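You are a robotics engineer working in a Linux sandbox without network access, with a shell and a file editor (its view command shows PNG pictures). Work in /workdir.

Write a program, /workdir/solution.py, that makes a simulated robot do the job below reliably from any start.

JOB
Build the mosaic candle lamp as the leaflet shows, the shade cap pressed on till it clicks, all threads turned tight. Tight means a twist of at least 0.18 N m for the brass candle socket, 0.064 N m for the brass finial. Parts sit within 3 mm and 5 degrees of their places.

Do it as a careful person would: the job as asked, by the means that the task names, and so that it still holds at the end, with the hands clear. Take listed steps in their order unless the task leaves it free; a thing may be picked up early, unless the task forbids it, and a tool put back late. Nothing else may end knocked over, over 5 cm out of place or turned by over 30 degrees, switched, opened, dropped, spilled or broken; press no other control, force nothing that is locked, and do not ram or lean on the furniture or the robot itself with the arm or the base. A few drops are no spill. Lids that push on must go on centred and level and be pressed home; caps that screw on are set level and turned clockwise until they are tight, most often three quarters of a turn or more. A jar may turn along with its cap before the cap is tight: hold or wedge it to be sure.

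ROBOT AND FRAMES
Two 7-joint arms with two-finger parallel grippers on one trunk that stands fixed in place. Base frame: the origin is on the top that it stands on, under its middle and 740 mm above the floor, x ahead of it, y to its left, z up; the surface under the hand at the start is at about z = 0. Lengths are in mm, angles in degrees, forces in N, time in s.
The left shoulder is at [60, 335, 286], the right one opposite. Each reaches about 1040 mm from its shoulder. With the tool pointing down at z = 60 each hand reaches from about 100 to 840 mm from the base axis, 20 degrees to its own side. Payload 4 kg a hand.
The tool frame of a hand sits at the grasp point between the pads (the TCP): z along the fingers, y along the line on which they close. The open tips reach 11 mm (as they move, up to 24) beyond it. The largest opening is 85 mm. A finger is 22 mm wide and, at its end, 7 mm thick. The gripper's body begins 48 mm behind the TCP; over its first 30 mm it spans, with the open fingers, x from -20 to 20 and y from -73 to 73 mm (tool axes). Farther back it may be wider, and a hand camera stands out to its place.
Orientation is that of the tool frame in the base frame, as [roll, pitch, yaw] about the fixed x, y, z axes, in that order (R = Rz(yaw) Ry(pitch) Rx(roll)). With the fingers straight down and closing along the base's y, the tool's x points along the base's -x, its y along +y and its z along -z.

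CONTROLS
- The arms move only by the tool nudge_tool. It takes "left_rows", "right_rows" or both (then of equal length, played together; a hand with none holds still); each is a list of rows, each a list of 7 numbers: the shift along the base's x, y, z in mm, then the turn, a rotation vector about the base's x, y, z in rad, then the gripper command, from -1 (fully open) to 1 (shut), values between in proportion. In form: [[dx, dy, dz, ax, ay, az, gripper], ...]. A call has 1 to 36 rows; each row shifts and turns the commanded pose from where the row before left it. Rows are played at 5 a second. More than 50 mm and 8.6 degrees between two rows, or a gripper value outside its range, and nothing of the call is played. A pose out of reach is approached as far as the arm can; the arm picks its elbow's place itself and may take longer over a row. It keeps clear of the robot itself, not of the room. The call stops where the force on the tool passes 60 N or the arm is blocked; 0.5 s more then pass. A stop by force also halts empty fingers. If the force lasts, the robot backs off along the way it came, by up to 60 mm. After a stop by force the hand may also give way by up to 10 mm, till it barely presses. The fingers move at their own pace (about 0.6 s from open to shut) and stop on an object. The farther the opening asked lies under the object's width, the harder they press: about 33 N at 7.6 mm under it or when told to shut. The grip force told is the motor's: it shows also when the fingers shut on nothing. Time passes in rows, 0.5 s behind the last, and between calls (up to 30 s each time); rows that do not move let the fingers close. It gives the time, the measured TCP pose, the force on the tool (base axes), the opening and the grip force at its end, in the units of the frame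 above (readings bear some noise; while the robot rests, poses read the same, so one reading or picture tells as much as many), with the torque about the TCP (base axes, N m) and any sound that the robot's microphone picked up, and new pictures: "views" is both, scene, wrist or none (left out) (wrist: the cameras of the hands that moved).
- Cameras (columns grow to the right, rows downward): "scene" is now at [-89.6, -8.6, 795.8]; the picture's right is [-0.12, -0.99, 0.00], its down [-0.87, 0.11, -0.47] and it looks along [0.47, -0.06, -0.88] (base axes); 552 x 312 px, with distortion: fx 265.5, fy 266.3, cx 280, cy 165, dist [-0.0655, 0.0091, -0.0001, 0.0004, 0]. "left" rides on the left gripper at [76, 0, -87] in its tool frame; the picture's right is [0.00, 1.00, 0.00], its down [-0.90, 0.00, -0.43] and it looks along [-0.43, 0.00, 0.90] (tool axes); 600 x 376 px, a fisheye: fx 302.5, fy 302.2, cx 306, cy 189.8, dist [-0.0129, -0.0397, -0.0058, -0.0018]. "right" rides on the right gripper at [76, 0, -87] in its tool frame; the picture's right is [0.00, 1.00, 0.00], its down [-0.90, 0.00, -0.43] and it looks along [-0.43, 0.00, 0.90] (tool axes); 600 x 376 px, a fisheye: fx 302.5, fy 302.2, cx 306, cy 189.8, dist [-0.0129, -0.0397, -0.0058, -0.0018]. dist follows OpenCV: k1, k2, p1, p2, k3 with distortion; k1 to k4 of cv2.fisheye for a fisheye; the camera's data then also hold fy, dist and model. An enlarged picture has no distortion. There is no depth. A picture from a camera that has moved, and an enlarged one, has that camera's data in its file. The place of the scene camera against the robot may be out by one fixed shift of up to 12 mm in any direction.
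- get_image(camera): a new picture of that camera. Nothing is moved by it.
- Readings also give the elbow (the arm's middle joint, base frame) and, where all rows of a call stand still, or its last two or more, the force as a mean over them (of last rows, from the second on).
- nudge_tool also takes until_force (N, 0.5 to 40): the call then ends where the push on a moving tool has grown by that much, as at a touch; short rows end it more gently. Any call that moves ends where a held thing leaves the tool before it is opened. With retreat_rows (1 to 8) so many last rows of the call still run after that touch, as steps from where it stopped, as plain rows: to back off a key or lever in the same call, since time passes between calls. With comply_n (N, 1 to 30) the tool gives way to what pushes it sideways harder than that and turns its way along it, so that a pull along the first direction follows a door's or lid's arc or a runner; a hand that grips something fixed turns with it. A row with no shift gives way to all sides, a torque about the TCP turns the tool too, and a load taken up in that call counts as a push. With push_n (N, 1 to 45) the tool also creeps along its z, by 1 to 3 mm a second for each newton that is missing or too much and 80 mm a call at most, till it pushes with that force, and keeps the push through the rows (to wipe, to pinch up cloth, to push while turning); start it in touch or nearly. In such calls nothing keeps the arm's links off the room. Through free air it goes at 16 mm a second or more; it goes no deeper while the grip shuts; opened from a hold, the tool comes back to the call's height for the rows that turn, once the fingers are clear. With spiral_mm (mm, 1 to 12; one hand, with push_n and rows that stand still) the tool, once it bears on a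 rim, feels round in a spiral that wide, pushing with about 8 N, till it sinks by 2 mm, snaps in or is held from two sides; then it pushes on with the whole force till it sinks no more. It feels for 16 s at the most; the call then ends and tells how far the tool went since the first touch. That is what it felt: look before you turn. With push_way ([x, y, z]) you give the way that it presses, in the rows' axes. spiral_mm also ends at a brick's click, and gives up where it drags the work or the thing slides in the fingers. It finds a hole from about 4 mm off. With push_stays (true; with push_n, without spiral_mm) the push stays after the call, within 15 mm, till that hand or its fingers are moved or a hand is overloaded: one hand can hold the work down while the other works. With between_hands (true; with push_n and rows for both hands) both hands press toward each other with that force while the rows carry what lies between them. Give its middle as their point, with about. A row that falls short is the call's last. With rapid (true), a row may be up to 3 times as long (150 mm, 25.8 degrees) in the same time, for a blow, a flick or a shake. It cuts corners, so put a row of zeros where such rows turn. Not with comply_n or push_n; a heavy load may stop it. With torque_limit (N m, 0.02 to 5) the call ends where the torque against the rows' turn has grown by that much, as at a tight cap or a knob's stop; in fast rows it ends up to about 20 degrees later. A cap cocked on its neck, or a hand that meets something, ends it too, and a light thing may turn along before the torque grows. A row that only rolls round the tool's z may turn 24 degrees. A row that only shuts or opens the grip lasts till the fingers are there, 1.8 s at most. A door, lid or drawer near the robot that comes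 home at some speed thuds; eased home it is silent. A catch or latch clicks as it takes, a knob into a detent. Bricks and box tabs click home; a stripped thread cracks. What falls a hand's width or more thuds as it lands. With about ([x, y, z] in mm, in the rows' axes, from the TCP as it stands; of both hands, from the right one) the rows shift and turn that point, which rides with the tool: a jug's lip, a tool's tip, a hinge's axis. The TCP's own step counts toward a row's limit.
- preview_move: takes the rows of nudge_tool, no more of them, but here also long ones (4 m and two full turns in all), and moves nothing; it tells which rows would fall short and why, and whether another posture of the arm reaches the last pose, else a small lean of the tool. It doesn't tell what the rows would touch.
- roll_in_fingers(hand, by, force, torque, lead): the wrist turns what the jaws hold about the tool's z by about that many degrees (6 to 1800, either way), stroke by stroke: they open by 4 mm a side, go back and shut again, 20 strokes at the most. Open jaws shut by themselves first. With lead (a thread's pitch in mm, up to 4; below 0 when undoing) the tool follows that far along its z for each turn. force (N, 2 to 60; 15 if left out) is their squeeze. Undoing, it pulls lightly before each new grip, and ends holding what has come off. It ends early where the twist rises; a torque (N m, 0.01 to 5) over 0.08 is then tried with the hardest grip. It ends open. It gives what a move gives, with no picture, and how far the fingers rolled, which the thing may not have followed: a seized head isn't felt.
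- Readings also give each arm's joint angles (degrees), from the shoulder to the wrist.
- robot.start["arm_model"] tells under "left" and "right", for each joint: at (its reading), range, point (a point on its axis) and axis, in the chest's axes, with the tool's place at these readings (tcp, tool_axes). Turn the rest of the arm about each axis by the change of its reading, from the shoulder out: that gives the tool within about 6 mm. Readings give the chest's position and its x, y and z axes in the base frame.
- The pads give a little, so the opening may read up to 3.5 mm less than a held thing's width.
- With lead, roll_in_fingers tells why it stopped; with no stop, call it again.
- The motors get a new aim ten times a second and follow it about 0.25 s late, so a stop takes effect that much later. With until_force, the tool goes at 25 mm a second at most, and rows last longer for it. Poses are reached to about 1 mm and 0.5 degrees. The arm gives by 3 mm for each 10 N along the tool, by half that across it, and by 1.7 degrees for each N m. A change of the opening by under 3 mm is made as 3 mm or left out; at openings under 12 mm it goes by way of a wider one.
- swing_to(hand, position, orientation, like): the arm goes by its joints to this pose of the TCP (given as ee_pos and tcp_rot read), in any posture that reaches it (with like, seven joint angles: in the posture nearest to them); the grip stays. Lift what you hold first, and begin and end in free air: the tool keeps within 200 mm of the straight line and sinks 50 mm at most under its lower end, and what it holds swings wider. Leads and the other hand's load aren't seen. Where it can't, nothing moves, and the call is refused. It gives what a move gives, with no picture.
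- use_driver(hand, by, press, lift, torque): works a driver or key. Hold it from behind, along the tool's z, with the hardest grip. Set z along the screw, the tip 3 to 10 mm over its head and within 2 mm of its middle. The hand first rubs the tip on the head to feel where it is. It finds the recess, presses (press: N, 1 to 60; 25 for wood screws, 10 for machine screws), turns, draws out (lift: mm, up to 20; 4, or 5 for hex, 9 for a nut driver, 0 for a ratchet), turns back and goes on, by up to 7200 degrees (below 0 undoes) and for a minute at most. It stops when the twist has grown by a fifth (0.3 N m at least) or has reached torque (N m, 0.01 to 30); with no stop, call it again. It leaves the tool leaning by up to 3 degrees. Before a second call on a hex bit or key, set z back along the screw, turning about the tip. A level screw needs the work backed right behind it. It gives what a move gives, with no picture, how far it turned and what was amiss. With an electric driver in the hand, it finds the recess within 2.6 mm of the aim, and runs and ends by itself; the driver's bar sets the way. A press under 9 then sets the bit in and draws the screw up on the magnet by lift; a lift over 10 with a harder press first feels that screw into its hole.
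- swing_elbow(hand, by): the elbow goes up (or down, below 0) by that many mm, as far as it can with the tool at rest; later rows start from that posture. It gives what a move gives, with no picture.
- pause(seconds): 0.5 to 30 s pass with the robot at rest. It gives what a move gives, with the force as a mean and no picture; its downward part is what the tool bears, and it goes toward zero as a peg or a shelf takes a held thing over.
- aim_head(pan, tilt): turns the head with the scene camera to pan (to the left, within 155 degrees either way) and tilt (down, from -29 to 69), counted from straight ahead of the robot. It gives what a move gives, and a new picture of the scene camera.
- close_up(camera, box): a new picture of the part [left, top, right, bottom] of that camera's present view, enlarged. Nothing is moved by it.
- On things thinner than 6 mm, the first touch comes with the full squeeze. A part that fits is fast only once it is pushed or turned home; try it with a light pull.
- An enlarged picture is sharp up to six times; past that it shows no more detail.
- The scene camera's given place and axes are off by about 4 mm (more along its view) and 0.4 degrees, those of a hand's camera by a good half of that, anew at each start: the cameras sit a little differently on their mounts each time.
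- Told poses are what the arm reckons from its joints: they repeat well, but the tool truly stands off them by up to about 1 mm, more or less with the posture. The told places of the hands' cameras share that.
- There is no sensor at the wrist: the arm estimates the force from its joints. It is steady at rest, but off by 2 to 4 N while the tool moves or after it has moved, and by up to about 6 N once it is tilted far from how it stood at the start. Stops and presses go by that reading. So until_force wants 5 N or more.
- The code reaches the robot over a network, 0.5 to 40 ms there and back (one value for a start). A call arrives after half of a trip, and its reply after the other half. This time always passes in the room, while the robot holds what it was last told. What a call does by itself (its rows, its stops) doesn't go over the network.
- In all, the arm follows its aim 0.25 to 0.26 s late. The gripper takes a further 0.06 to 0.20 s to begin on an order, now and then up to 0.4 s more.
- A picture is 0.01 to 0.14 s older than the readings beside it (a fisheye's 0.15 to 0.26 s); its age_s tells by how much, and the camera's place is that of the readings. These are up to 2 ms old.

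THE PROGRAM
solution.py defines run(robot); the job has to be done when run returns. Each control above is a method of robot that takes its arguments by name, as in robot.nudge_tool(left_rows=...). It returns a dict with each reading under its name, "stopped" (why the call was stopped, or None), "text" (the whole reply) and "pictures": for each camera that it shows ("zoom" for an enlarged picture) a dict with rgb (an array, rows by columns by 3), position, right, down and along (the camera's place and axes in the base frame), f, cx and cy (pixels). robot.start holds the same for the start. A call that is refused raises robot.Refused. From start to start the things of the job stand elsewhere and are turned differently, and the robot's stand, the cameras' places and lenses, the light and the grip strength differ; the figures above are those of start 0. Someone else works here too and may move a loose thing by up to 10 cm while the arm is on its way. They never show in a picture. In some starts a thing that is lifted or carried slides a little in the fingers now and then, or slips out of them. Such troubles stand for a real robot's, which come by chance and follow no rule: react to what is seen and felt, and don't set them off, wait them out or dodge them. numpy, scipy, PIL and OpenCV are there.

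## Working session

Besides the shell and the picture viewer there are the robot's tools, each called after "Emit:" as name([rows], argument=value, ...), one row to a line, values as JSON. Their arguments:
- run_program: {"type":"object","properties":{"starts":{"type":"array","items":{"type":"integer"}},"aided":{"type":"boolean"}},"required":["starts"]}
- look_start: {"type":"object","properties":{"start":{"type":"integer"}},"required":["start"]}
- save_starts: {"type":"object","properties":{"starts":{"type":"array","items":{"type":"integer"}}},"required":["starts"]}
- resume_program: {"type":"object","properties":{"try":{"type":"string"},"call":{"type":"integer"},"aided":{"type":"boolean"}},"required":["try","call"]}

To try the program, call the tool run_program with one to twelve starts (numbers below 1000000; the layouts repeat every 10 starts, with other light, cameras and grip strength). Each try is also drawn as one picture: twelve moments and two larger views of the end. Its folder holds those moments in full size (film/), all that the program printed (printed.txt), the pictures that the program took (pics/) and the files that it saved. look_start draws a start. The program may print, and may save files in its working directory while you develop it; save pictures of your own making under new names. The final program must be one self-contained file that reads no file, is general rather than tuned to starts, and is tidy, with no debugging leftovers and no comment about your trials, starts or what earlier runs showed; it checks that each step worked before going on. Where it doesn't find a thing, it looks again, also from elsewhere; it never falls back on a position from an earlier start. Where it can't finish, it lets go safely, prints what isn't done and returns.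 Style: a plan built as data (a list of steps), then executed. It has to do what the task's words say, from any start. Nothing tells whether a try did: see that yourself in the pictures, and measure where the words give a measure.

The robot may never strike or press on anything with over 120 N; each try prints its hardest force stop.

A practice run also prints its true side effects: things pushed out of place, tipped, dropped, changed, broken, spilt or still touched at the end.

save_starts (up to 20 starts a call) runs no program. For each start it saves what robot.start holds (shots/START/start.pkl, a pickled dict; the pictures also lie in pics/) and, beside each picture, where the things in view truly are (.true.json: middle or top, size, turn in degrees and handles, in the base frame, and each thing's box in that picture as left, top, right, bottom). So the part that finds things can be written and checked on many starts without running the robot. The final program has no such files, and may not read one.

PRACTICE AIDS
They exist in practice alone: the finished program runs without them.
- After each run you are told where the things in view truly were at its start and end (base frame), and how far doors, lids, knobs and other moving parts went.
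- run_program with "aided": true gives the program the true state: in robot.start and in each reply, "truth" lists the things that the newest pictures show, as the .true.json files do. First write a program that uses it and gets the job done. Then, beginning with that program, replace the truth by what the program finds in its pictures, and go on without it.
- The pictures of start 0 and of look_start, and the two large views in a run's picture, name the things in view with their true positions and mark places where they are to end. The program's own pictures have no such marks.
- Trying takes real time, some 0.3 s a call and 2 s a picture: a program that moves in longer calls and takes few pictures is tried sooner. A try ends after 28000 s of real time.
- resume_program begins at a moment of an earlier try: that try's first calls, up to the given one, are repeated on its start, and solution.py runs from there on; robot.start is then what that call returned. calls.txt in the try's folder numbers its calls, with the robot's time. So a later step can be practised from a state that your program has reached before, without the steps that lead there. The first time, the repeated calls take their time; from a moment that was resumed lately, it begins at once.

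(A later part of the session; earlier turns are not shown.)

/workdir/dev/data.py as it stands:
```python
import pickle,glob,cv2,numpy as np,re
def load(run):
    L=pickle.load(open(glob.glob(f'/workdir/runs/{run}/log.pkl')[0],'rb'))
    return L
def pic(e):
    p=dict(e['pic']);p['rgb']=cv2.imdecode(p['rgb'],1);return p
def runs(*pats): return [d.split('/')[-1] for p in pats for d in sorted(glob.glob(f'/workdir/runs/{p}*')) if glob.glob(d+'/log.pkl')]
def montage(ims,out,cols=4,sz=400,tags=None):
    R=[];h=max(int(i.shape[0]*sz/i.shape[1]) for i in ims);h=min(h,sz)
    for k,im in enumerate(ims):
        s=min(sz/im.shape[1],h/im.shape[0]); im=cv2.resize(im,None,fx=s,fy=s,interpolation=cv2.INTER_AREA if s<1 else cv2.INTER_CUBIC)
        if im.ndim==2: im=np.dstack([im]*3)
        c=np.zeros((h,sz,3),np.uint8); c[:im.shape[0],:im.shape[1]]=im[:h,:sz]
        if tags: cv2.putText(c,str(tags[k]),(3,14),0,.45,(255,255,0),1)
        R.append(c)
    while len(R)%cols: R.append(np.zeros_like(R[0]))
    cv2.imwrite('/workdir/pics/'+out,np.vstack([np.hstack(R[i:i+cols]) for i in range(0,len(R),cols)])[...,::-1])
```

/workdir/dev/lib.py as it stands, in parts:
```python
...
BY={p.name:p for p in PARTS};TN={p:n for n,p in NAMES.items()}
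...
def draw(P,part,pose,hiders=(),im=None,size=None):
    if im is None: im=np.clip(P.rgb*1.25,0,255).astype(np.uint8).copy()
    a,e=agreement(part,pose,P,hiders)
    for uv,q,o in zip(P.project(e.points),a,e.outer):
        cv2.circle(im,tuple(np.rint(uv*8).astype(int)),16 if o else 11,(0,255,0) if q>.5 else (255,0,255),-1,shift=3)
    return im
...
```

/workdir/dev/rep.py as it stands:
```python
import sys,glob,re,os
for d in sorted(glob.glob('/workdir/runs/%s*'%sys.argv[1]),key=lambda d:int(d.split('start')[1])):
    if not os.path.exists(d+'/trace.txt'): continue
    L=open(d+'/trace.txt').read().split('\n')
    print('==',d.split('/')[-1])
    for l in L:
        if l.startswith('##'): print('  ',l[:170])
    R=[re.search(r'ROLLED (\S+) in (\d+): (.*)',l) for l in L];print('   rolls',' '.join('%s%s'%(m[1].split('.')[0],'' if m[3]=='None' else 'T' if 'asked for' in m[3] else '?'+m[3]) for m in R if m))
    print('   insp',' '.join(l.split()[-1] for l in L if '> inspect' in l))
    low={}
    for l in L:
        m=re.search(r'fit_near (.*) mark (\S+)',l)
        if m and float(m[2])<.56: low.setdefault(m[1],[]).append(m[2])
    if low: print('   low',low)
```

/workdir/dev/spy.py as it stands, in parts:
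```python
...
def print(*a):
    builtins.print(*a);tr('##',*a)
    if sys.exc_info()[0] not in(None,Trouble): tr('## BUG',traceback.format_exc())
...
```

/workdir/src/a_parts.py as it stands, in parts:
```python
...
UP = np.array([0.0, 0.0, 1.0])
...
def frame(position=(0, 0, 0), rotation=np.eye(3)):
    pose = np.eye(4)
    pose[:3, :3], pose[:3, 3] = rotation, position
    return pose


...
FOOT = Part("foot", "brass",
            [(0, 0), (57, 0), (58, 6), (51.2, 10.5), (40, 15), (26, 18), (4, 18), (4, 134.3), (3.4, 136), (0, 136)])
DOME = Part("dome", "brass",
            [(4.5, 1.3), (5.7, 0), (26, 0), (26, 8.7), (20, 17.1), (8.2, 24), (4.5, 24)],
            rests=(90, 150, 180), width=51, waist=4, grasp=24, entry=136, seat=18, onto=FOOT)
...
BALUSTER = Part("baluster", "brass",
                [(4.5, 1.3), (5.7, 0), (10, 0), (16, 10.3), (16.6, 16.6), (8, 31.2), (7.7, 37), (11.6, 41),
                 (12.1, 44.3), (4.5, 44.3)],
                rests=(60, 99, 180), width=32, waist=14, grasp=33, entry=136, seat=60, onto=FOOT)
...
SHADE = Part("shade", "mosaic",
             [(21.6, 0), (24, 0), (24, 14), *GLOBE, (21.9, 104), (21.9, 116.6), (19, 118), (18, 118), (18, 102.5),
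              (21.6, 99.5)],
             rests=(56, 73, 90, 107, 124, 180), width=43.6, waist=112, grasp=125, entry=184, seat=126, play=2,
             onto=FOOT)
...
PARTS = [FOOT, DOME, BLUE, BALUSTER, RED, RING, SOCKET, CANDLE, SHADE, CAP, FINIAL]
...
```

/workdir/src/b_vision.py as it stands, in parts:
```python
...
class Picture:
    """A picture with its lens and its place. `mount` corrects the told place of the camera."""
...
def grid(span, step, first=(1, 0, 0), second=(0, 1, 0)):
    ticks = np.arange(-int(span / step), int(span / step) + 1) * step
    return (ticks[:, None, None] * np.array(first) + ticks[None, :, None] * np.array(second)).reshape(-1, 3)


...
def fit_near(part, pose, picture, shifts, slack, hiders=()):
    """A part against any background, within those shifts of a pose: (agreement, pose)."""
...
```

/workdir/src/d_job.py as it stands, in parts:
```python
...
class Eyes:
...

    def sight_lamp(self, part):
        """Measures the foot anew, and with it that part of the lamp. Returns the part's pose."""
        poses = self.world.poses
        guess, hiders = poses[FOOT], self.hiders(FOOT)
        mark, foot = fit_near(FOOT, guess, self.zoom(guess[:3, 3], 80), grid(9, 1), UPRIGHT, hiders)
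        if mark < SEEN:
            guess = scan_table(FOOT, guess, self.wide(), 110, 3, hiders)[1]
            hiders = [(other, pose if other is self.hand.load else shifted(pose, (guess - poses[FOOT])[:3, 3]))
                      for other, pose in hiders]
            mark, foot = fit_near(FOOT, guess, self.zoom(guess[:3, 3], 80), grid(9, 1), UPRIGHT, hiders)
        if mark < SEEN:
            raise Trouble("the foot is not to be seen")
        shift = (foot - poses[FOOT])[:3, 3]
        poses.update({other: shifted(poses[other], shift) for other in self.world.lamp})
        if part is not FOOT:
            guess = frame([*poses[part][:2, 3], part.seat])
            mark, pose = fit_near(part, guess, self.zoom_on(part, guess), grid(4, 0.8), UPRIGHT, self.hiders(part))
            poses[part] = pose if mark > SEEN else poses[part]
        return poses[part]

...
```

Emit:
run_program(starts=[1010,1011,1012,1013,1014,1015,1016,1017,1018,1019], aided=true)

```text
start 1010: the program ran to its end; ended at 846 s after 376 calls; force stops 0; side effects: none; picture: runs/024_start1010/film.png
truly, at the start (base frame, mm): brass lamp foot middle [443.0, -140.0, 68.0], turned 146.0 degrees; brass dome middle [670.0, -230.0, 12.0], turned 109.0 degrees; blue bead middle [315.0, 72.0, 9.0], turned 103.0 degrees; brass baluster middle [544.0, -317.0, 22.0], turned 120.0 degrees; red bead middle [591.0, -65.0, 9.0], turned 107.0 degrees; brass shade ring middle [252.0, -23.0, 8.0], turned 169.0 degrees; short lamp candle middle [480.0, -271.0, 19.0], turned 161.0 degrees; mosaic lamp shade middle [136.0, 51.0, 59.0], turned 145.0 degrees; brass candle socket middle [235.0, 103.0, 15.0], turned -77.0 degrees; brass shade cap middle [612.0, -389.0, 18.0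], turned -74.0 degrees; brass finial middle [338.0, -93.0, 20.0], turned -16.0 degrees; leaflet middle [368.0, -370.0, 133.0], turned 132.0 degrees
truly, at the end (base frame, mm): brass lamp foot middle [443.0, -140.0, 68.0], turned 146.0 degrees; brass dome middle [443.0, -140.0, 30.0], turned 121.0 degrees; blue bead middle [443.0, -140.0, 51.0], turned 85.0 degrees; brass baluster middle [443.0, -140.0, 82.0], turned 148.0 degrees; red bead middle [443.0, -140.0, 113.0], turned 112.0 degrees; brass shade ring middle [443.0, -140.0, 129.0], turned 117.0 degrees; short lamp candle middle [444.0, -140.0, 160.0], turned -171.0 degrees; mosaic lamp shade middle [444.0, -140.0, 185.0], turned 86.0 degrees; brass candle socket middle [443.0, -140.0, 140.0], turned -114.0 degrees; brass shade cap middle [444.0, -140.0, 251.0], turned -47.0 degrees; brass finial middle [444.0, -140.0, 280.0], turned -95.0 degrees; leaflet middle [368.0, -370.0, 133.0], turned 132.0 degrees
truly, parts that move: pide box lid flap turns from 90 (shut) to 0 (open) degrees: 0 at the start, 0 to 0 on the way, 0 at the end
The lamp is built.

start 1011: the program ran to its end; ended at 841 s after 375 calls; force stops 0; side effects: none; picture: runs/024_start1011/film.png
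truly, at the start (base frame, mm): brass lamp foot middle [477.0, -158.0, 68.0], turned 119.0 degrees; brass dome middle [703.0, -190.0, 12.0], turned 125.0 degrees; blue bead middle [358.0, -13.0, 9.0], turned 99.0 degrees; brass baluster middle [689.0, -307.0, 22.0], turned 164.0 degrees; red bead middle [617.0, -142.0, 9.0], turned 116.0 degrees; brass shade ring middle [296.0, 48.0, 8.0], turned 128.0 degrees; short lamp candle middle [589.0, -222.0, 19.0], turned 121.0 degrees; mosaic lamp shade middle [145.0, -62.0, 59.0], turned 165.0 degrees; brass candle socket middle [343.0, 202.0, 15.0], turned -21.0 degrees; brass shade cap middle [647.0, -387.0, 18.0], turned -43.0 degrees; brass finial middle [336.0, -166.0, 20.0], turned -6.0 degrees; leaflet middle [421.0, -459.0, 133.0], turned 130.0 degrees
truly, at the end (base frame, mm): brass lamp foot middle [477.0, -158.0, 68.0], turned 119.0 degrees; brass dome middle [477.0, -158.0, 30.0], turned 139.0 degrees; blue bead middle [477.0, -157.0, 51.0], turned 71.0 degrees; brass baluster middle [477.0, -157.0, 82.0], turned -177.0 degrees; red bead middle [477.0, -157.0, 113.0], turned 119.0 degrees; brass shade ring middle [478.0, -157.0, 129.0], turned 92.0 degrees; short lamp candle middle [477.0, -157.0, 160.0], turned 132.0 degrees; mosaic lamp shade middle [477.0, -158.0, 185.0], turned 109.0 degrees; brass candle socket middle [477.0, -158.0, 140.0], turned -77.0 degrees; brass shade cap middle [477.0, -158.0, 251.0], turned -20.0 degrees; brass finial middle [477.0, -158.0, 280.0], turned -40.0 degrees; leaflet middle [421.0, -459.0, 133.0], turned 130.0 degrees
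The lamp is built.

start 1012: the program ran to its end; ended at 789 s after 415 calls; force stops 0; side effects: none; picture: runs/024_start1012/film.png
truly, at the start (base frame, mm): brass lamp foot middle [338.0, -59.0, 68.0], turned 137.0 degrees; brass dome middle [480.0, -74.0, 12.0], turned 127.0 degrees; blue bead middle [223.0, 106.0, 9.0], turned 112.0 degrees; brass baluster middle [626.0, -266.0, 22.0], turned 137.0 degrees; red bead middle [561.0, -1.0, 9.0], turned 113.0 degrees; brass shade ring middle [404.0, 54.0, 8.0], turned 123.0 degrees; short lamp candle middle [393.0, -153.0, 19.0], turned 169.0 degrees; mosaic lamp shade middle [116.0, 151.0, 59.0], turned 166.0 degrees; brass candle socket middle [326.0, 237.0, 15.0], turned -76.0 degrees; brass shade cap middle [532.0, -280.0, 18.0], turned -6.0 degrees; brass finial middle [281.0, 53.0, 20.0], turned -44.0 degrees; leaflet middle [244.0, -235.0, 133.0], turned 130.0 degrees
truly, at the end (base frame, mm): brass lamp foot middle [338.0, -60.0, 68.0], turned 137.0 degrees; brass dome middle [338.0, -59.0, 30.0], turned 134.0 degrees; blue bead middle [338.0, -59.0, 51.0], turned 64.0 degrees; brass baluster middle [338.0, -59.0, 82.0], turned -176.0 degrees; red bead middle [338.0, -59.0, 113.0], turned 125.0 degrees; brass shade ring middle [338.0, -59.0, 129.0], turned 118.0 degrees; short lamp candle middle [338.0, -59.0, 160.0], turned 156.0 degrees; mosaic lamp shade middle [338.0, -60.0, 185.0], turned 109.0 degrees; brass candle socket middle [338.0, -60.0, 140.0], turned -113.0 degrees; brass shade cap middle [338.0, -60.0, 251.0], turned 13.0 degrees; brass finial middle [338.0, -60.0, 285.0], turned -60.0 degrees
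truly, parts that move: pide box lid flap turns from 90 (shut) to 0 (open) degrees: 0 at the start, 0 to 0 on the way, 0 at the end
While trying to slide the baluster onto the rod: the right hand shut to 0 mm, not on the baluster.
While trying to turn the finial tight: the foot is not to be seen.
While trying to turn the finial tight: the foot is not to be seen.
While trying to turn the finial tight: the foot is not to be seen.
While trying to turn the finial tight: the foot is not to be seen.
While trying to turn the finial tight: the foot is not to be seen.
While trying to turn the finial tight: the foot is not to be seen.
Not done: turn the finial tight; check the lamp; take the hands clear

start 1013: the program ran to its end; ended at 818 s after 378 calls; force stops 0; side effects: none; picture: runs/024_start1013/film.png
truly, at the start (base frame, mm): brass lamp foot middle [443.0, -73.0, 68.0], turned 159.0 degrees; brass dome middle [675.0, -255.0, 12.0], turned 110.0 degrees; blue bead middle [424.0, 134.0, 9.0], turned 138.0 degrees; brass baluster middle [752.0, -234.0, 22.0], turned 119.0 degrees; red bead middle [606.0, -171.0, 9.0], turned 124.0 degrees; brass shade ring middle [311.0, 5.0, 8.0], turned 111.0 degrees; short lamp candle middle [443.0, -273.0, 19.0], turned 112.0 degrees; mosaic lamp shade middle [165.0, -98.0, 59.0], turned 112.0 degrees; brass candle socket middle [270.0, 102.0, 15.0], turned -51.0 degrees; brass shade cap middle [639.0, -329.0, 18.0], turned -51.0 degrees; brass finial middle [352.0, -176.0, 20.0], turned -26.0 degrees; leaflet middle [395.0, -476.0, 133.0], turned 145.0 degrees
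truly, at the end (base frame, mm): brass lamp foot middle [443.0, -72.0, 68.0], turned 159.0 degrees; brass dome middle [443.0, -72.0, 30.0], turned 136.0 degrees; blue bead middle [442.0, -72.0, 51.0], turned 123.0 degrees; brass baluster middle [443.0, -72.0, 82.0], turned 144.0 degrees; red bead middle [443.0, -73.0, 113.0], turned 141.0 degrees; brass shade ring middle [443.0, -73.0, 129.0], turned 91.0 degrees; short lamp candle middle [443.0, -72.0, 160.0], turned 137.0 degrees; mosaic lamp shade middle [443.0, -73.0, 185.0], turned 63.0 degrees; brass candle socket middle [443.0, -72.0, 140.0], turned -98.0 degrees; brass shade cap middle [443.0, -73.0, 251.0], turned -35.0 degrees; brass finial middle [443.0, -73.0, 280.0], turned 23.0 degrees
While trying to turn the finial tight: the foot is not to be seen.
The lamp is built.

start 1014: the program ran to its end; ended at 862 s after 395 calls; force stops 0; side effects: none; picture: runs/024_start1014/film.png
truly, at the start (base frame, mm): brass lamp foot middle [478.0, -119.0, 68.0], turned 144.0 degrees; brass dome middle [606.0, -202.0, 12.0], turned 133.0 degrees; blue bead middle [433.0, 8.0, 9.0], turned 99.0 degrees; brass baluster middle [707.0, -281.0, 22.0], turned 128.0 degrees; red bead middle [668.0, -143.0, 9.0], turned 166.0 degrees; brass shade ring middle [364.0, -34.0, 8.0], turned 161.0 degrees; short lamp candle middle [542.0, -330.0, 19.0], turned 145.0 degrees; mosaic lamp shade middle [203.0, 109.0, 59.0], turned 128.0 degrees; brass candle socket middle [367.0, 168.0, 15.0], turned -63.0 degrees; brass shade cap middle [660.0, -323.0, 18.0], turned -41.0 degrees; brass finial middle [327.0, -137.0, 20.0], turned -48.0 degrees; leaflet middle [409.0, -423.0, 133.0], turned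 132.0 degrees
truly, at the end (base frame, mm): brass lamp foot middle [478.0, -119.0, 68.0], turned 143.0 degrees; brass dome middle [478.0, -118.0, 30.0], turned 154.0 degrees; blue bead middle [478.0, -118.0, 51.0], turned 77.0 degrees; brass baluster middle [478.0, -119.0, 82.0], turned 142.0 degrees; red bead middle [478.0, -119.0, 113.0], turned 177.0 degrees; brass shade ring middle [478.0, -119.0, 129.0], turned 142.0 degrees; short lamp candle middle [478.0, -118.0, 160.0], turned 172.0 degrees; mosaic lamp shade middle [478.0, -120.0, 185.0], turned 8.0 degrees; brass candle socket middle [478.0, -119.0, 140.0], turned -114.0 degrees; brass shade cap middle [478.0, -120.0, 251.0], turned -88.0 degrees; brass finial middle [478.0, -120.0, 280.0], turned -142.0 degrees; leaflet middle [409.0, -423.0, 133.0], turned 132.0 degrees
truly, parts that move: pide box lid flap turns from 90 (shut) to 0 (open) degrees: 0 at the start, 0 to 0 on the way, 0 at the end
While trying to check the lamp: the shade is not in its place.
While trying to check the lamp: the shade is not in its place.
While trying to check the lamp: the shade is not in its place.
While trying to check the lamp: the shade is not in its place.
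While trying to check the lamp: the shade is not in its place.
While trying to check the lamp: the shade is not in its place.
Not done: check the lamp; take the hands clear

start 1015: the program ran to its end; ended at 821 s after 429 calls; force stops 0; side effects: none; picture: runs/024_start1015/film.png
truly, at the start (base frame, mm): brass lamp foot middle [389.0, -84.0, 68.0], turned 165.0 degrees; brass dome middle [580.0, -160.0, 12.0], turned 161.0 degrees; blue bead middle [272.0, 152.0, 9.0], turned 116.0 degrees; brass baluster middle [599.0, -237.0, 22.0], turned 128.0 degrees; red bead middle [566.0, -52.0, 9.0], turned 132.0 degrees; brass shade ring middle [305.0, 28.0, 8.0], turned 157.0 degrees; short lamp candle middle [456.0, -175.0, 19.0], turned 140.0 degrees; mosaic lamp shade middle [103.0, 178.0, 59.0], turned 107.0 degrees; brass candle socket middle [360.0, 216.0, 15.0], turned -32.0 degrees; brass shade cap middle [545.0, -285.0, 18.0], turned -67.0 degrees; brass finial middle [196.0, -45.0, 20.0], turned -75.0 degrees; leaflet middle [381.0, -406.0, 133.0], turned 124.0 degrees
truly, at the end (base frame, mm): brass lamp foot middle [389.0, -84.0, 68.0], turned 165.0 degrees; brass dome middle [389.0, -83.0, 30.0], turned 161.0 degrees; blue bead middle [389.0, -84.0, 51.0], turned 86.0 degrees; brass baluster middle [389.0, -83.0, 82.0], turned 160.0 degrees; red bead middle [389.0, -83.0, 113.0], turned 128.0 degrees; brass shade ring middle [389.0, -83.0, 129.0], turned 138.0 degrees; short lamp candle middle [389.0, -83.0, 160.0], turned 126.0 degrees; mosaic lamp shade middle [389.0, -84.0, 185.0], turned 54.0 degrees; brass candle socket middle [389.0, -84.0, 140.0], turned -70.0 degrees; brass shade cap middle [389.0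, -84.0, 251.0], turned -65.0 degrees; brass finial middle [389.0, -84.0, 285.0], turned -96.0 degrees; leaflet middle [381.0, -406.0, 133.0], turned 124.0 degrees
truly, parts that move: pide box lid flap turns from 90 (shut) to 0 (open) degrees: 0 at the start, 0 to 0 on the way, 0 at the end
While trying to slide the baluster onto the rod: the right hand shut to 0 mm, not on the baluster.
While trying to turn the finial tight: the foot is not to be seen.
While trying to turn the finial tight: the foot is not to be seen.
While trying to turn the finial tight: the foot is not to be seen.
While trying to turn the finial tight: the foot is not to be seen.
While trying to turn the finial tight: the foot is not to be seen.
While trying to turn the finial tight: the foot is not to be seen.
Not done: turn the finial tight; check the lamp; take the hands clear

start 1016: the program ran to its end; ended at 896 s after 406 calls; force stops 0; side effects: none; picture: runs/024_start1016/film.png
truly, at the start (base frame, mm): brass lamp foot middle [435.0, -113.0, 68.0], turned 122.0 degrees; brass dome middle [577.0, -165.0, 12.0], turned 131.0 degrees; blue bead middle [485.0, 11.0, 9.0], turned 157.0 degrees; brass baluster middle [710.0, -290.0, 22.0], turned 109.0 degrees; red bead middle [638.0, -238.0, 9.0], turned 158.0 degrees; brass shade ring middle [366.0, 39.0, 8.0], turned 131.0 degrees; short lamp candle middle [495.0, -213.0, 19.0], turned 162.0 degrees; mosaic lamp shade middle [197.0, 91.0, 59.0], turned 128.0 degrees; brass candle socket middle [298.0, 142.0, 15.0], turned -57.0 degrees; brass shade cap middle [514.0, -312.0, 18.0], turned -64.0 degrees; brass finial middle [289.0, -75.0, 20.0], turned -57.0 degrees; leaflet middle [375.0, -425.0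, 133.0], turned 127.0 degrees
truly, at the end (base frame, mm): brass lamp foot middle [436.0, -113.0, 68.0], turned 122.0 degrees; brass dome middle [436.0, -113.0, 30.0], turned 147.0 degrees; blue bead middle [435.0, -114.0, 51.0], turned 161.0 degrees; brass baluster middle [436.0, -113.0, 82.0], turned 134.0 degrees; red bead middle [436.0, -113.0, 113.0], turned -169.0 degrees; brass shade ring middle [436.0, -113.0, 129.0], turned 110.0 degrees; short lamp candle middle [436.0, -114.0, 160.0], turned -153.0 degrees; mosaic lamp shade middle [437.0, -113.0, 185.0], turned 83.0 degrees; brass candle socket middle [436.0, -113.0, 140.0], turned -78.0 degrees; brass shade cap middle [437.0, -113.0, 251.0], turned -37.0 degrees; brass finial middle [437.0, -113.0, 280.0], turned -76.0 degrees; leaflet middle [375.0, -425.0, 133.0], turned 127.0 degrees
truly, parts that move: pide box lid flap turns from 90 (shut) to 0 (open) degrees: 0 at the start, 0 to 0 on the way, 0 at the end
The lamp is built.

start 1017: the program ran to its end; ended at 879 s after 398 calls; force stops 0; side effects: none; picture: runs/024_start1017/film.png
truly, at the start (base frame, mm): brass lamp foot middle [433.0, -154.0, 68.0], turned 163.0 degrees; brass dome middle [684.0, -155.0, 12.0], turned 159.0 degrees; blue bead middle [355.0, -26.0, 9.0], turned 123.0 degrees; brass baluster middle [686.0, -263.0, 22.0], turned 162.0 degrees; red bead middle [584.0, -90.0, 9.0], turned 111.0 degrees; brass shade ring middle [311.0, 22.0, 8.0], turned 137.0 degrees; short lamp candle middle [572.0, -265.0, 19.0], turned 124.0 degrees; mosaic lamp shade middle [196.0, -50.0, 59.0], turned 104.0 degrees; brass candle socket middle [385.0, 193.0, 15.0], turned -42.0 degrees; brass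 shade cap middle [726.0, -330.0, 18.0], turned -79.0 degrees; brass finial middle [301.0, -246.0, 20.0], turned -57.0 degrees; leaflet middle [422.0, -479.0, 133.0], turned 130.0 degrees
truly, at the end (base frame, mm): brass lamp foot middle [433.0, -154.0, 68.0], turned 163.0 degrees; brass dome middle [434.0, -154.0, 30.0], turned 152.0 degrees; blue bead middle [434.0, -153.0, 51.0], turned 43.0 degrees; brass baluster middle [434.0, -153.0, 82.0], turned -139.0 degrees; red bead middle [434.0, -153.0, 113.0], turned 113.0 degrees; brass shade ring middle [434.0, -153.0, 129.0], turned 108.0 degrees; short lamp candle middle [434.0, -153.0, 160.0], turned 143.0 degrees; mosaic lamp shade middle [434.0, -153.0, 185.0], turned 65.0 degrees; brass candle socket middle [433.0, -154.0, 140.0], turned -90.0 degrees; brass shade cap middle [434.0, -153.0, 251.0], turned -55.0 degrees; brass finial middle [434.0, -153.0, 280.0], turned -12.0 degrees
While trying to slide the dome onto the rod: the right hand shut to 0 mm, not on the dome.
The lamp is built.

start 1018: the program ran to its end; ended at 844 s after 386 calls; force stops 0; side effects: none; picture: runs/024_start1018/film.png
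truly, at the start (base frame, mm): brass lamp foot middle [464.0, -201.0, 68.0], turned 133.0 degrees; brass dome middle [661.0, -353.0, 12.0], turned 134.0 degrees; blue bead middle [486.0, -30.0, 9.0], turned 102.0 degrees; brass baluster middle [496.0, -362.0, 22.0], turned 124.0 degrees; red bead middle [652.0, -248.0, 9.0], turned 135.0 degrees; brass shade ring middle [377.0, -60.0, 8.0], turned 162.0 degrees; short lamp candle middle [580.0, -384.0, 19.0], turned 103.0 degrees; mosaic lamp shade middle [151.0, -74.0, 59.0], turned 138.0 degrees; brass candle socket middle [249.0, 16.0, 15.0], turned -9.0 degrees; brass shade cap middle [705.0, -433.0, 18.0], turned -24.0 degrees; brass finial middle [314.0, -160.0, 20.0], turned -9.0 degrees; leaflet middle [358.0, -492.0, 133.0], turned 140.0 degrees
truly, at the end (base frame, mm): brass lamp foot middle [464.0, -201.0, 68.0], turned 132.0 degrees; brass dome middle [464.0, -200.0, 30.0], turned -179.0 degrees; blue bead middle [464.0, -201.0, 51.0], turned 76.0 degrees; brass baluster middle [464.0, -200.0, 82.0], turned 142.0 degrees; red bead middle [464.0, -200.0, 113.0], turned 143.0 degrees; brass shade ring middle [464.0, -201.0, 129.0], turned 139.0 degrees; short lamp candle middle [464.0, -201.0, 160.0], turned 135.0 degrees; mosaic lamp shade middle [465.0, -200.0, 185.0], turned 84.0 degrees; brass candle socket middle [464.0, -201.0, 140.0], turned -65.0 degrees; brass shade cap middle [465.0, -200.0, 251.0], turned 1.0 degrees; brass finial middle [465.0, -200.0, 280.0], turned -26.0 degrees
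While trying to press the cap until it clicks: the right hand did not arrive: stopped in row 2 (right hand): the held thing left the tool; the commanded pose is now the measured one.
The lamp is built.

start 1019: the program ran to its end; ended at 819 s after 380 calls; force stops 0; side effects: none; picture: runs/024_start1019/film.png
truly, at the start (base frame, mm): brass lamp foot middle [415.0, -147.0, 68.0], turned 175.0 degrees; brass dome middle [661.0, -209.0, 12.0], turned 151.0 degrees; blue bead middle [497.0, 55.0, 9.0], turned 102.0 degrees; brass baluster middle [710.0, -287.0, 22.0], turned 153.0 degrees; red bead middle [612.0, -130.0, 9.0], turned 142.0 degrees; brass shade ring middle [304.0, 36.0, 8.0], turned 129.0 degrees; short lamp candle middle [530.0, -231.0, 19.0], turned 119.0 degrees; mosaic lamp shade middle [189.0, 74.0, 59.0], turned 128.0 degrees; brass candle socket middle [272.0, 166.0, 15.0], turned -13.0 degrees; brass shade cap middle [619.0, -316.0, 18.0], turned -53.0 degrees; brass finial middle [314.0, -227.0, 20.0], turned -66.0 degrees; leaflet middle [419.0, -483.0, 133.0], turned 126.0 degrees
truly, at the end (base frame, mm): brass lamp foot middle [415.0, -148.0, 68.0], turned 173.0 degrees; brass dome middle [415.0, -148.0, 30.0], turned -175.0 degrees; blue bead middle [415.0, -148.0, 51.0], turned 82.0 degrees; brass baluster middle [415.0, -148.0, 82.0], turned 177.0 degrees; red bead middle [415.0, -148.0, 113.0], turned 149.0 degrees; brass shade ring middle [415.0, -148.0, 129.0], turned 158.0 degrees; short lamp candle middle [415.0, -148.0, 160.0], turned 134.0 degrees; mosaic lamp shade middle [415.0, -148.0, 185.0], turned 58.0 degrees; brass candle socket middle [415.0, -148.0, 140.0], turned -75.0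 degrees; brass shade cap middle [415.0, -148.0, 251.0], turned -53.0 degrees; brass finial middle [415.0, -148.0, 280.0], turned 45.0 degrees
truly, parts that move: pide box lid flap turns from 90 (shut) to 0 (open) degrees: 0 at the start, 0 to 0 on the way, 0 at the end
The lamp is built.
```

```bash
cd /workdir; python dev/rep.py 024 | grep -v "While\|built\|Not done"
```

```text
== 024_start1010
   rolls 360 1010 791T 1T 360 950 844T 2T
   insp 0.4 -0.3 -1.3 -0.6 -0.1 6.9 6.9 3.2 0.5 -0.4 -0.4 1.4 0.2 5.8 6.0 3.4 0.8 -1.3 0.6 0.6
   low {'dome': ['0.50']}
== 024_start1011
   rolls 360 1010 802T 1T 360 1000 783T 2T
   insp 1.3 -0.5 -1.8 0.1 -0.3 6.7 6.7 3.2 0.3 -0.3 0.7 1.3 0.2 5.6 5.8 2.9 0.8 0.6 0.6 0.6
   low {'dome': ['0.49'], 'shade': ['0.53']}
== 024_start1012
   rolls 360 1020 776T 1T 360
   insp 0.2 -0.3 -1.6 -0.5 0.3 6.7 6.7 3.4 0.6 -0.3 0.1 1.5 0.3 5.9
   low {'foot': ['0.21', '0.24', '0.25', '0.26', '0.24', '0.26', '0.20', '0.20', '0.21', '0.27', '0.22', '0.26']}
== 024_start1013
   rolls 360 1010 806T 1T 360 1000 809T 2T
   insp -0.6 -0.2 -1.5 0.7 0.1 6.7 6.8 3.4 0.3 -0.3 0.0 1.3 0.3 5.9 6.0 3.4 1.0 -2.0 0.5 0.8
   low {'foot': ['0.52', '0.41', '0.42', '0.46', '0.49']}
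== 024_start1014
   rolls 360 1010 791T 2T 360 1000 860T 2T
   insp -0.2 0.2 -1.6 -0.0 0.1 6.8 6.9 3.4 0.5 -0.1 0.5 1.4 0.3 6.1 6.3 3.2 0.9 -3.2 -3.4 -3.5 -3.3 -3.2 -3.7
   low {'dome': ['0.48'], 'shade': ['0.53', '0.53', '0.54', '0.53', '0.53', '0.53']}
== 024_start1015
   rolls 360 1020 776T 0T 360
   insp 0.1 0.6 -1.2 -0.4 0.2 6.6 6.7 3.3 0.5 0.1 0.8 1.2 0.4 5.8
   low {'dome': ['0.46'], 'shade': ['0.55'], 'foot': ['0.41', '0.42', '0.38', '0.38', '0.41', '0.43', '0.40', '0.39', '0.38', '0.40', '0.40', '0.40']}
== 024_start1016
   rolls 360 1010 792T 1T 360 1010 783T 2T
   insp 0.1 0.5 -1.5 -0.3 0.1 6.9 6.8 3.2 0.5 0.2 0.8 1.7 0.6 5.8 6.0 3.2 0.8 0.6 1.0 0.8
   low {'dome': ['0.48']}
== 024_start1017
   rolls 360 1020 776T 1T 360 960 825T 2T
   insp -0.0 -0.6 -1.6 -0.2 -0.3 6.6 6.7 3.2 0.4 -0.4 -0.6 1.2 0.2 5.8 5.6 2.9 0.6 -1.4 0.5 0.6
   low {'dome': ['0.55']}
== 024_start1018
   rolls 360 1010 792T 2T 360 950 844T 1T
   insp 0.1 -0.5 -1.7 -0.5 0.2 6.8 6.7 3.2 0.5 -0.2 0.9 1.4 0.4 5.7 5.7 3.1 0.8 0.5 0.9 0.7
== 024_start1019
   rolls 360 1020 776T 1T 360 950 860T 2T
   insp 0.7 -0.1 -0.8 -0.3 0.7 6.4 6.5 3.1 0.1 -0.4 -0.3 1.2 0.3 5.8 5.9 3.2 0.7 -0.8 0.2 0.8
   low {'dome': ['0.47']}
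```

```bash
cd /workdir/dev && cat > onl2.py <<'E'
from lib import *
import sys
res={};ims=[];tags=[]
for r in runs('024'):
    L=load(r);seen=set()
    for e in L:
        if not e['tag'].startswith('sight_fitted<inspect'): continue
        lamp=[BY[n] for n in e['lamp']];part=lamp[-1]
        if (part,e['step']) in seen or 'check' in e['step']: continue
        seen.add((part,e['step']))
        P=Picture(pic(e),e['mount'],e['table']);poses={BY[n]:v for n,v in e['poses'].items()}
        for k,p in ((0,part),(1,PARTS[min(PARTS.index(part)+1,10)])):
            if k and p is part: continue
            axis=poses[p.onto];guess=frame([*axis[:2,3],p.seat]);way=p.entry-p.seat
            hid=[(o,poses[o]) for o in lamp if o is not p]
            shifts=(UP*np.arange(-2,way+2,.8)[:,None,None]+grid(p.play,1)).reshape(-1,3)
            m,pose=fit_near(p,guess,P,shifts,np.array([p.play,p.play,5,.015,.015,1e-6]),hid)
            res.setdefault((p.name,k),[]).append((round(m,2),round(pose[2,3]-p.seat)))
            if not k and r.endswith('1015') and p in(DOME,BALUSTER,SHADE): ims.append(draw(P,p,pose,hid));tags.append(p.name)
for p in PARTS[1:]:
    print(p.name,'true',sorted(float(m) for m,z in res.get((p.name,0),[]))[:5],'false',[(float(m),z) for m,z in sorted(res.get((p.name,1),[]))[-4:]])
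L=load('024_start1012')
for e in L:
    if 'finial tight' in e['step'] and e['tag'].startswith('sight_lamp'): ims.append(pic(e)['rgb']);tags.append('foot');break
montage(ims,'onl2.png',2,600,tags)
E
python onl2.py
```

```text
dome true [0.46, 0.47, 0.48, 0.48, 0.49] false []
blue bead true [0.79, 0.8, 0.8, 0.82, 0.82] false [(0.25, -6), (0.25, 17), (0.25, 17), (0.28, 93)]
baluster true [0.62, 0.62, 0.63, 0.64, 0.64] false [(0.17, -5), (0.17, -4), (0.17, 72), (0.31, 63)]
red bead true [0.75, 0.75, 0.76, 0.77, 0.78] false [(0.31, -4), (0.31, -4), (0.31, -3), (0.32, -4)]
shade ring true [0.69, 0.71, 0.72, 0.72, 0.75] false [(0.15, 12), (0.16, 6), (0.19, 6), (0.2, 8)]
candle socket true [0.78, 0.79, 0.8, 0.8, 0.8] false [(0.2, -4), (0.21, -5), (0.24, -5), (0.35, 8)]
candle true [0.67, 0.67, 0.67, 0.68, 0.7] false [(0.31, 4), (0.32, 4), (0.39, 1), (0.39, 1)]
shade true [0.66, 0.67, 0.68, 0.7, 0.71] false [(0.04, 10), (0.04, 13), (0.04, 16), (0.05, 39)]
shade cap true [0.66, 0.67, 0.67, 0.69, 0.71] false [(0.27, -4), (0.28, -4), (0.29, -4), (0.31, -4)]
finial true [0.57, 0.57, 0.57, 0.58, 0.58] false [(0.26, 9), (0.27, -4), (0.29, 12), (0.3, -3)]
```

View /workdir/pics/onl2.png

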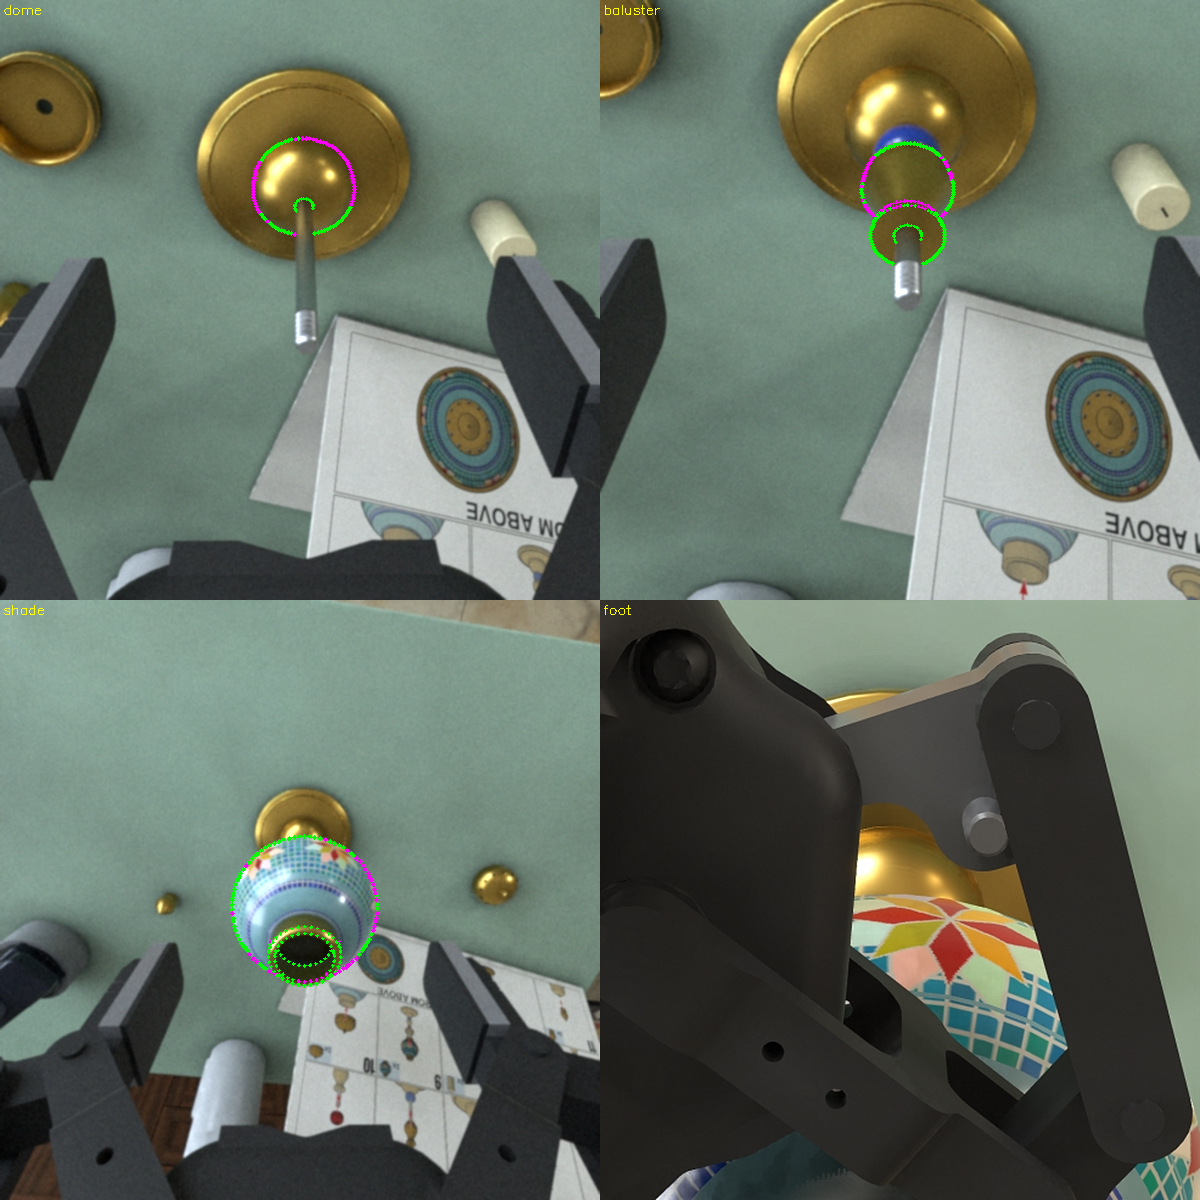

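```bash
cd /workdir/dev && cat > onl3.py <<'E'
from lib import *
res={}
for r in runs('023','024'):
    L=load(r)
    for e in L:
        k=None
        if e['tag'].startswith('sight_lamp<sight_fitted') and 'dome' in e['step']: k='close true'
        if e['tag'].startswith('sight_fitted') and 'dome' in e['step']: k='wide true'
        if e['tag'].startswith('measure_foot'): k='false'
        if not k: continue
        ref=[x for x in L if 'dome' in x['step']][-1]
        P=Picture(pic(e),ref['mount'],e['table']);axis=ref['poses']['foot'];p=DOME
        guess=frame([*axis[:2,3],p.seat]);way=p.entry-p.seat if k!='close true' else 4
        shifts=(UP*np.arange(-2,way+2,.8)[:,None,None]+grid(p.play,1)).reshape(-1,3)
        m,pose=fit_near(p,guess,P,shifts,np.array([p.play,p.play,5,.015,.015,1e-6]),[(FOOT,axis)])
        res.setdefault(k,[]).append((float(round(m,2)),round(pose[2,3]-p.seat)))
for k,v in res.items(): print(k,sorted(v)[:20] if 'true' in k else sorted(v)[-12:])
E
python onl3.py
```

```text
false [(0.23, 45), (0.23, 61), (0.23, 61), (0.23, 62), (0.23, 62), (0.23, 63), (0.24, 59), (0.24, 60), (0.24, 63), (0.24, 65), (0.25, 62), (0.25, 63)]
close true [(0.6, 1), (0.62, 0), (0.63, -1), (0.63, 1), (0.66, -1), (0.67, 0), (0.69, -1), (0.7, 1), (0.71, -1), (0.71, 0), (0.72, -1), (0.72, -1), (0.72, 0), (0.72, 0), (0.73, -1), (0.73, -1), (0.74, 0), (0.74, 0), (0.75, -1), (0.75, 0)]
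wide true [(0.4, 1), (0.44, 1), (0.46, 0), (0.47, 0), (0.47, 1), (0.48, 0), (0.48, 0), (0.48, 2), (0.49, 0), (0.49, 1), (0.5, 0), (0.52, 0), (0.54, 0), (0.54, 0), (0.54, 0), (0.55, 0), (0.55, 0), (0.56, -1), (0.56, 0), (0.56, 0)]
```

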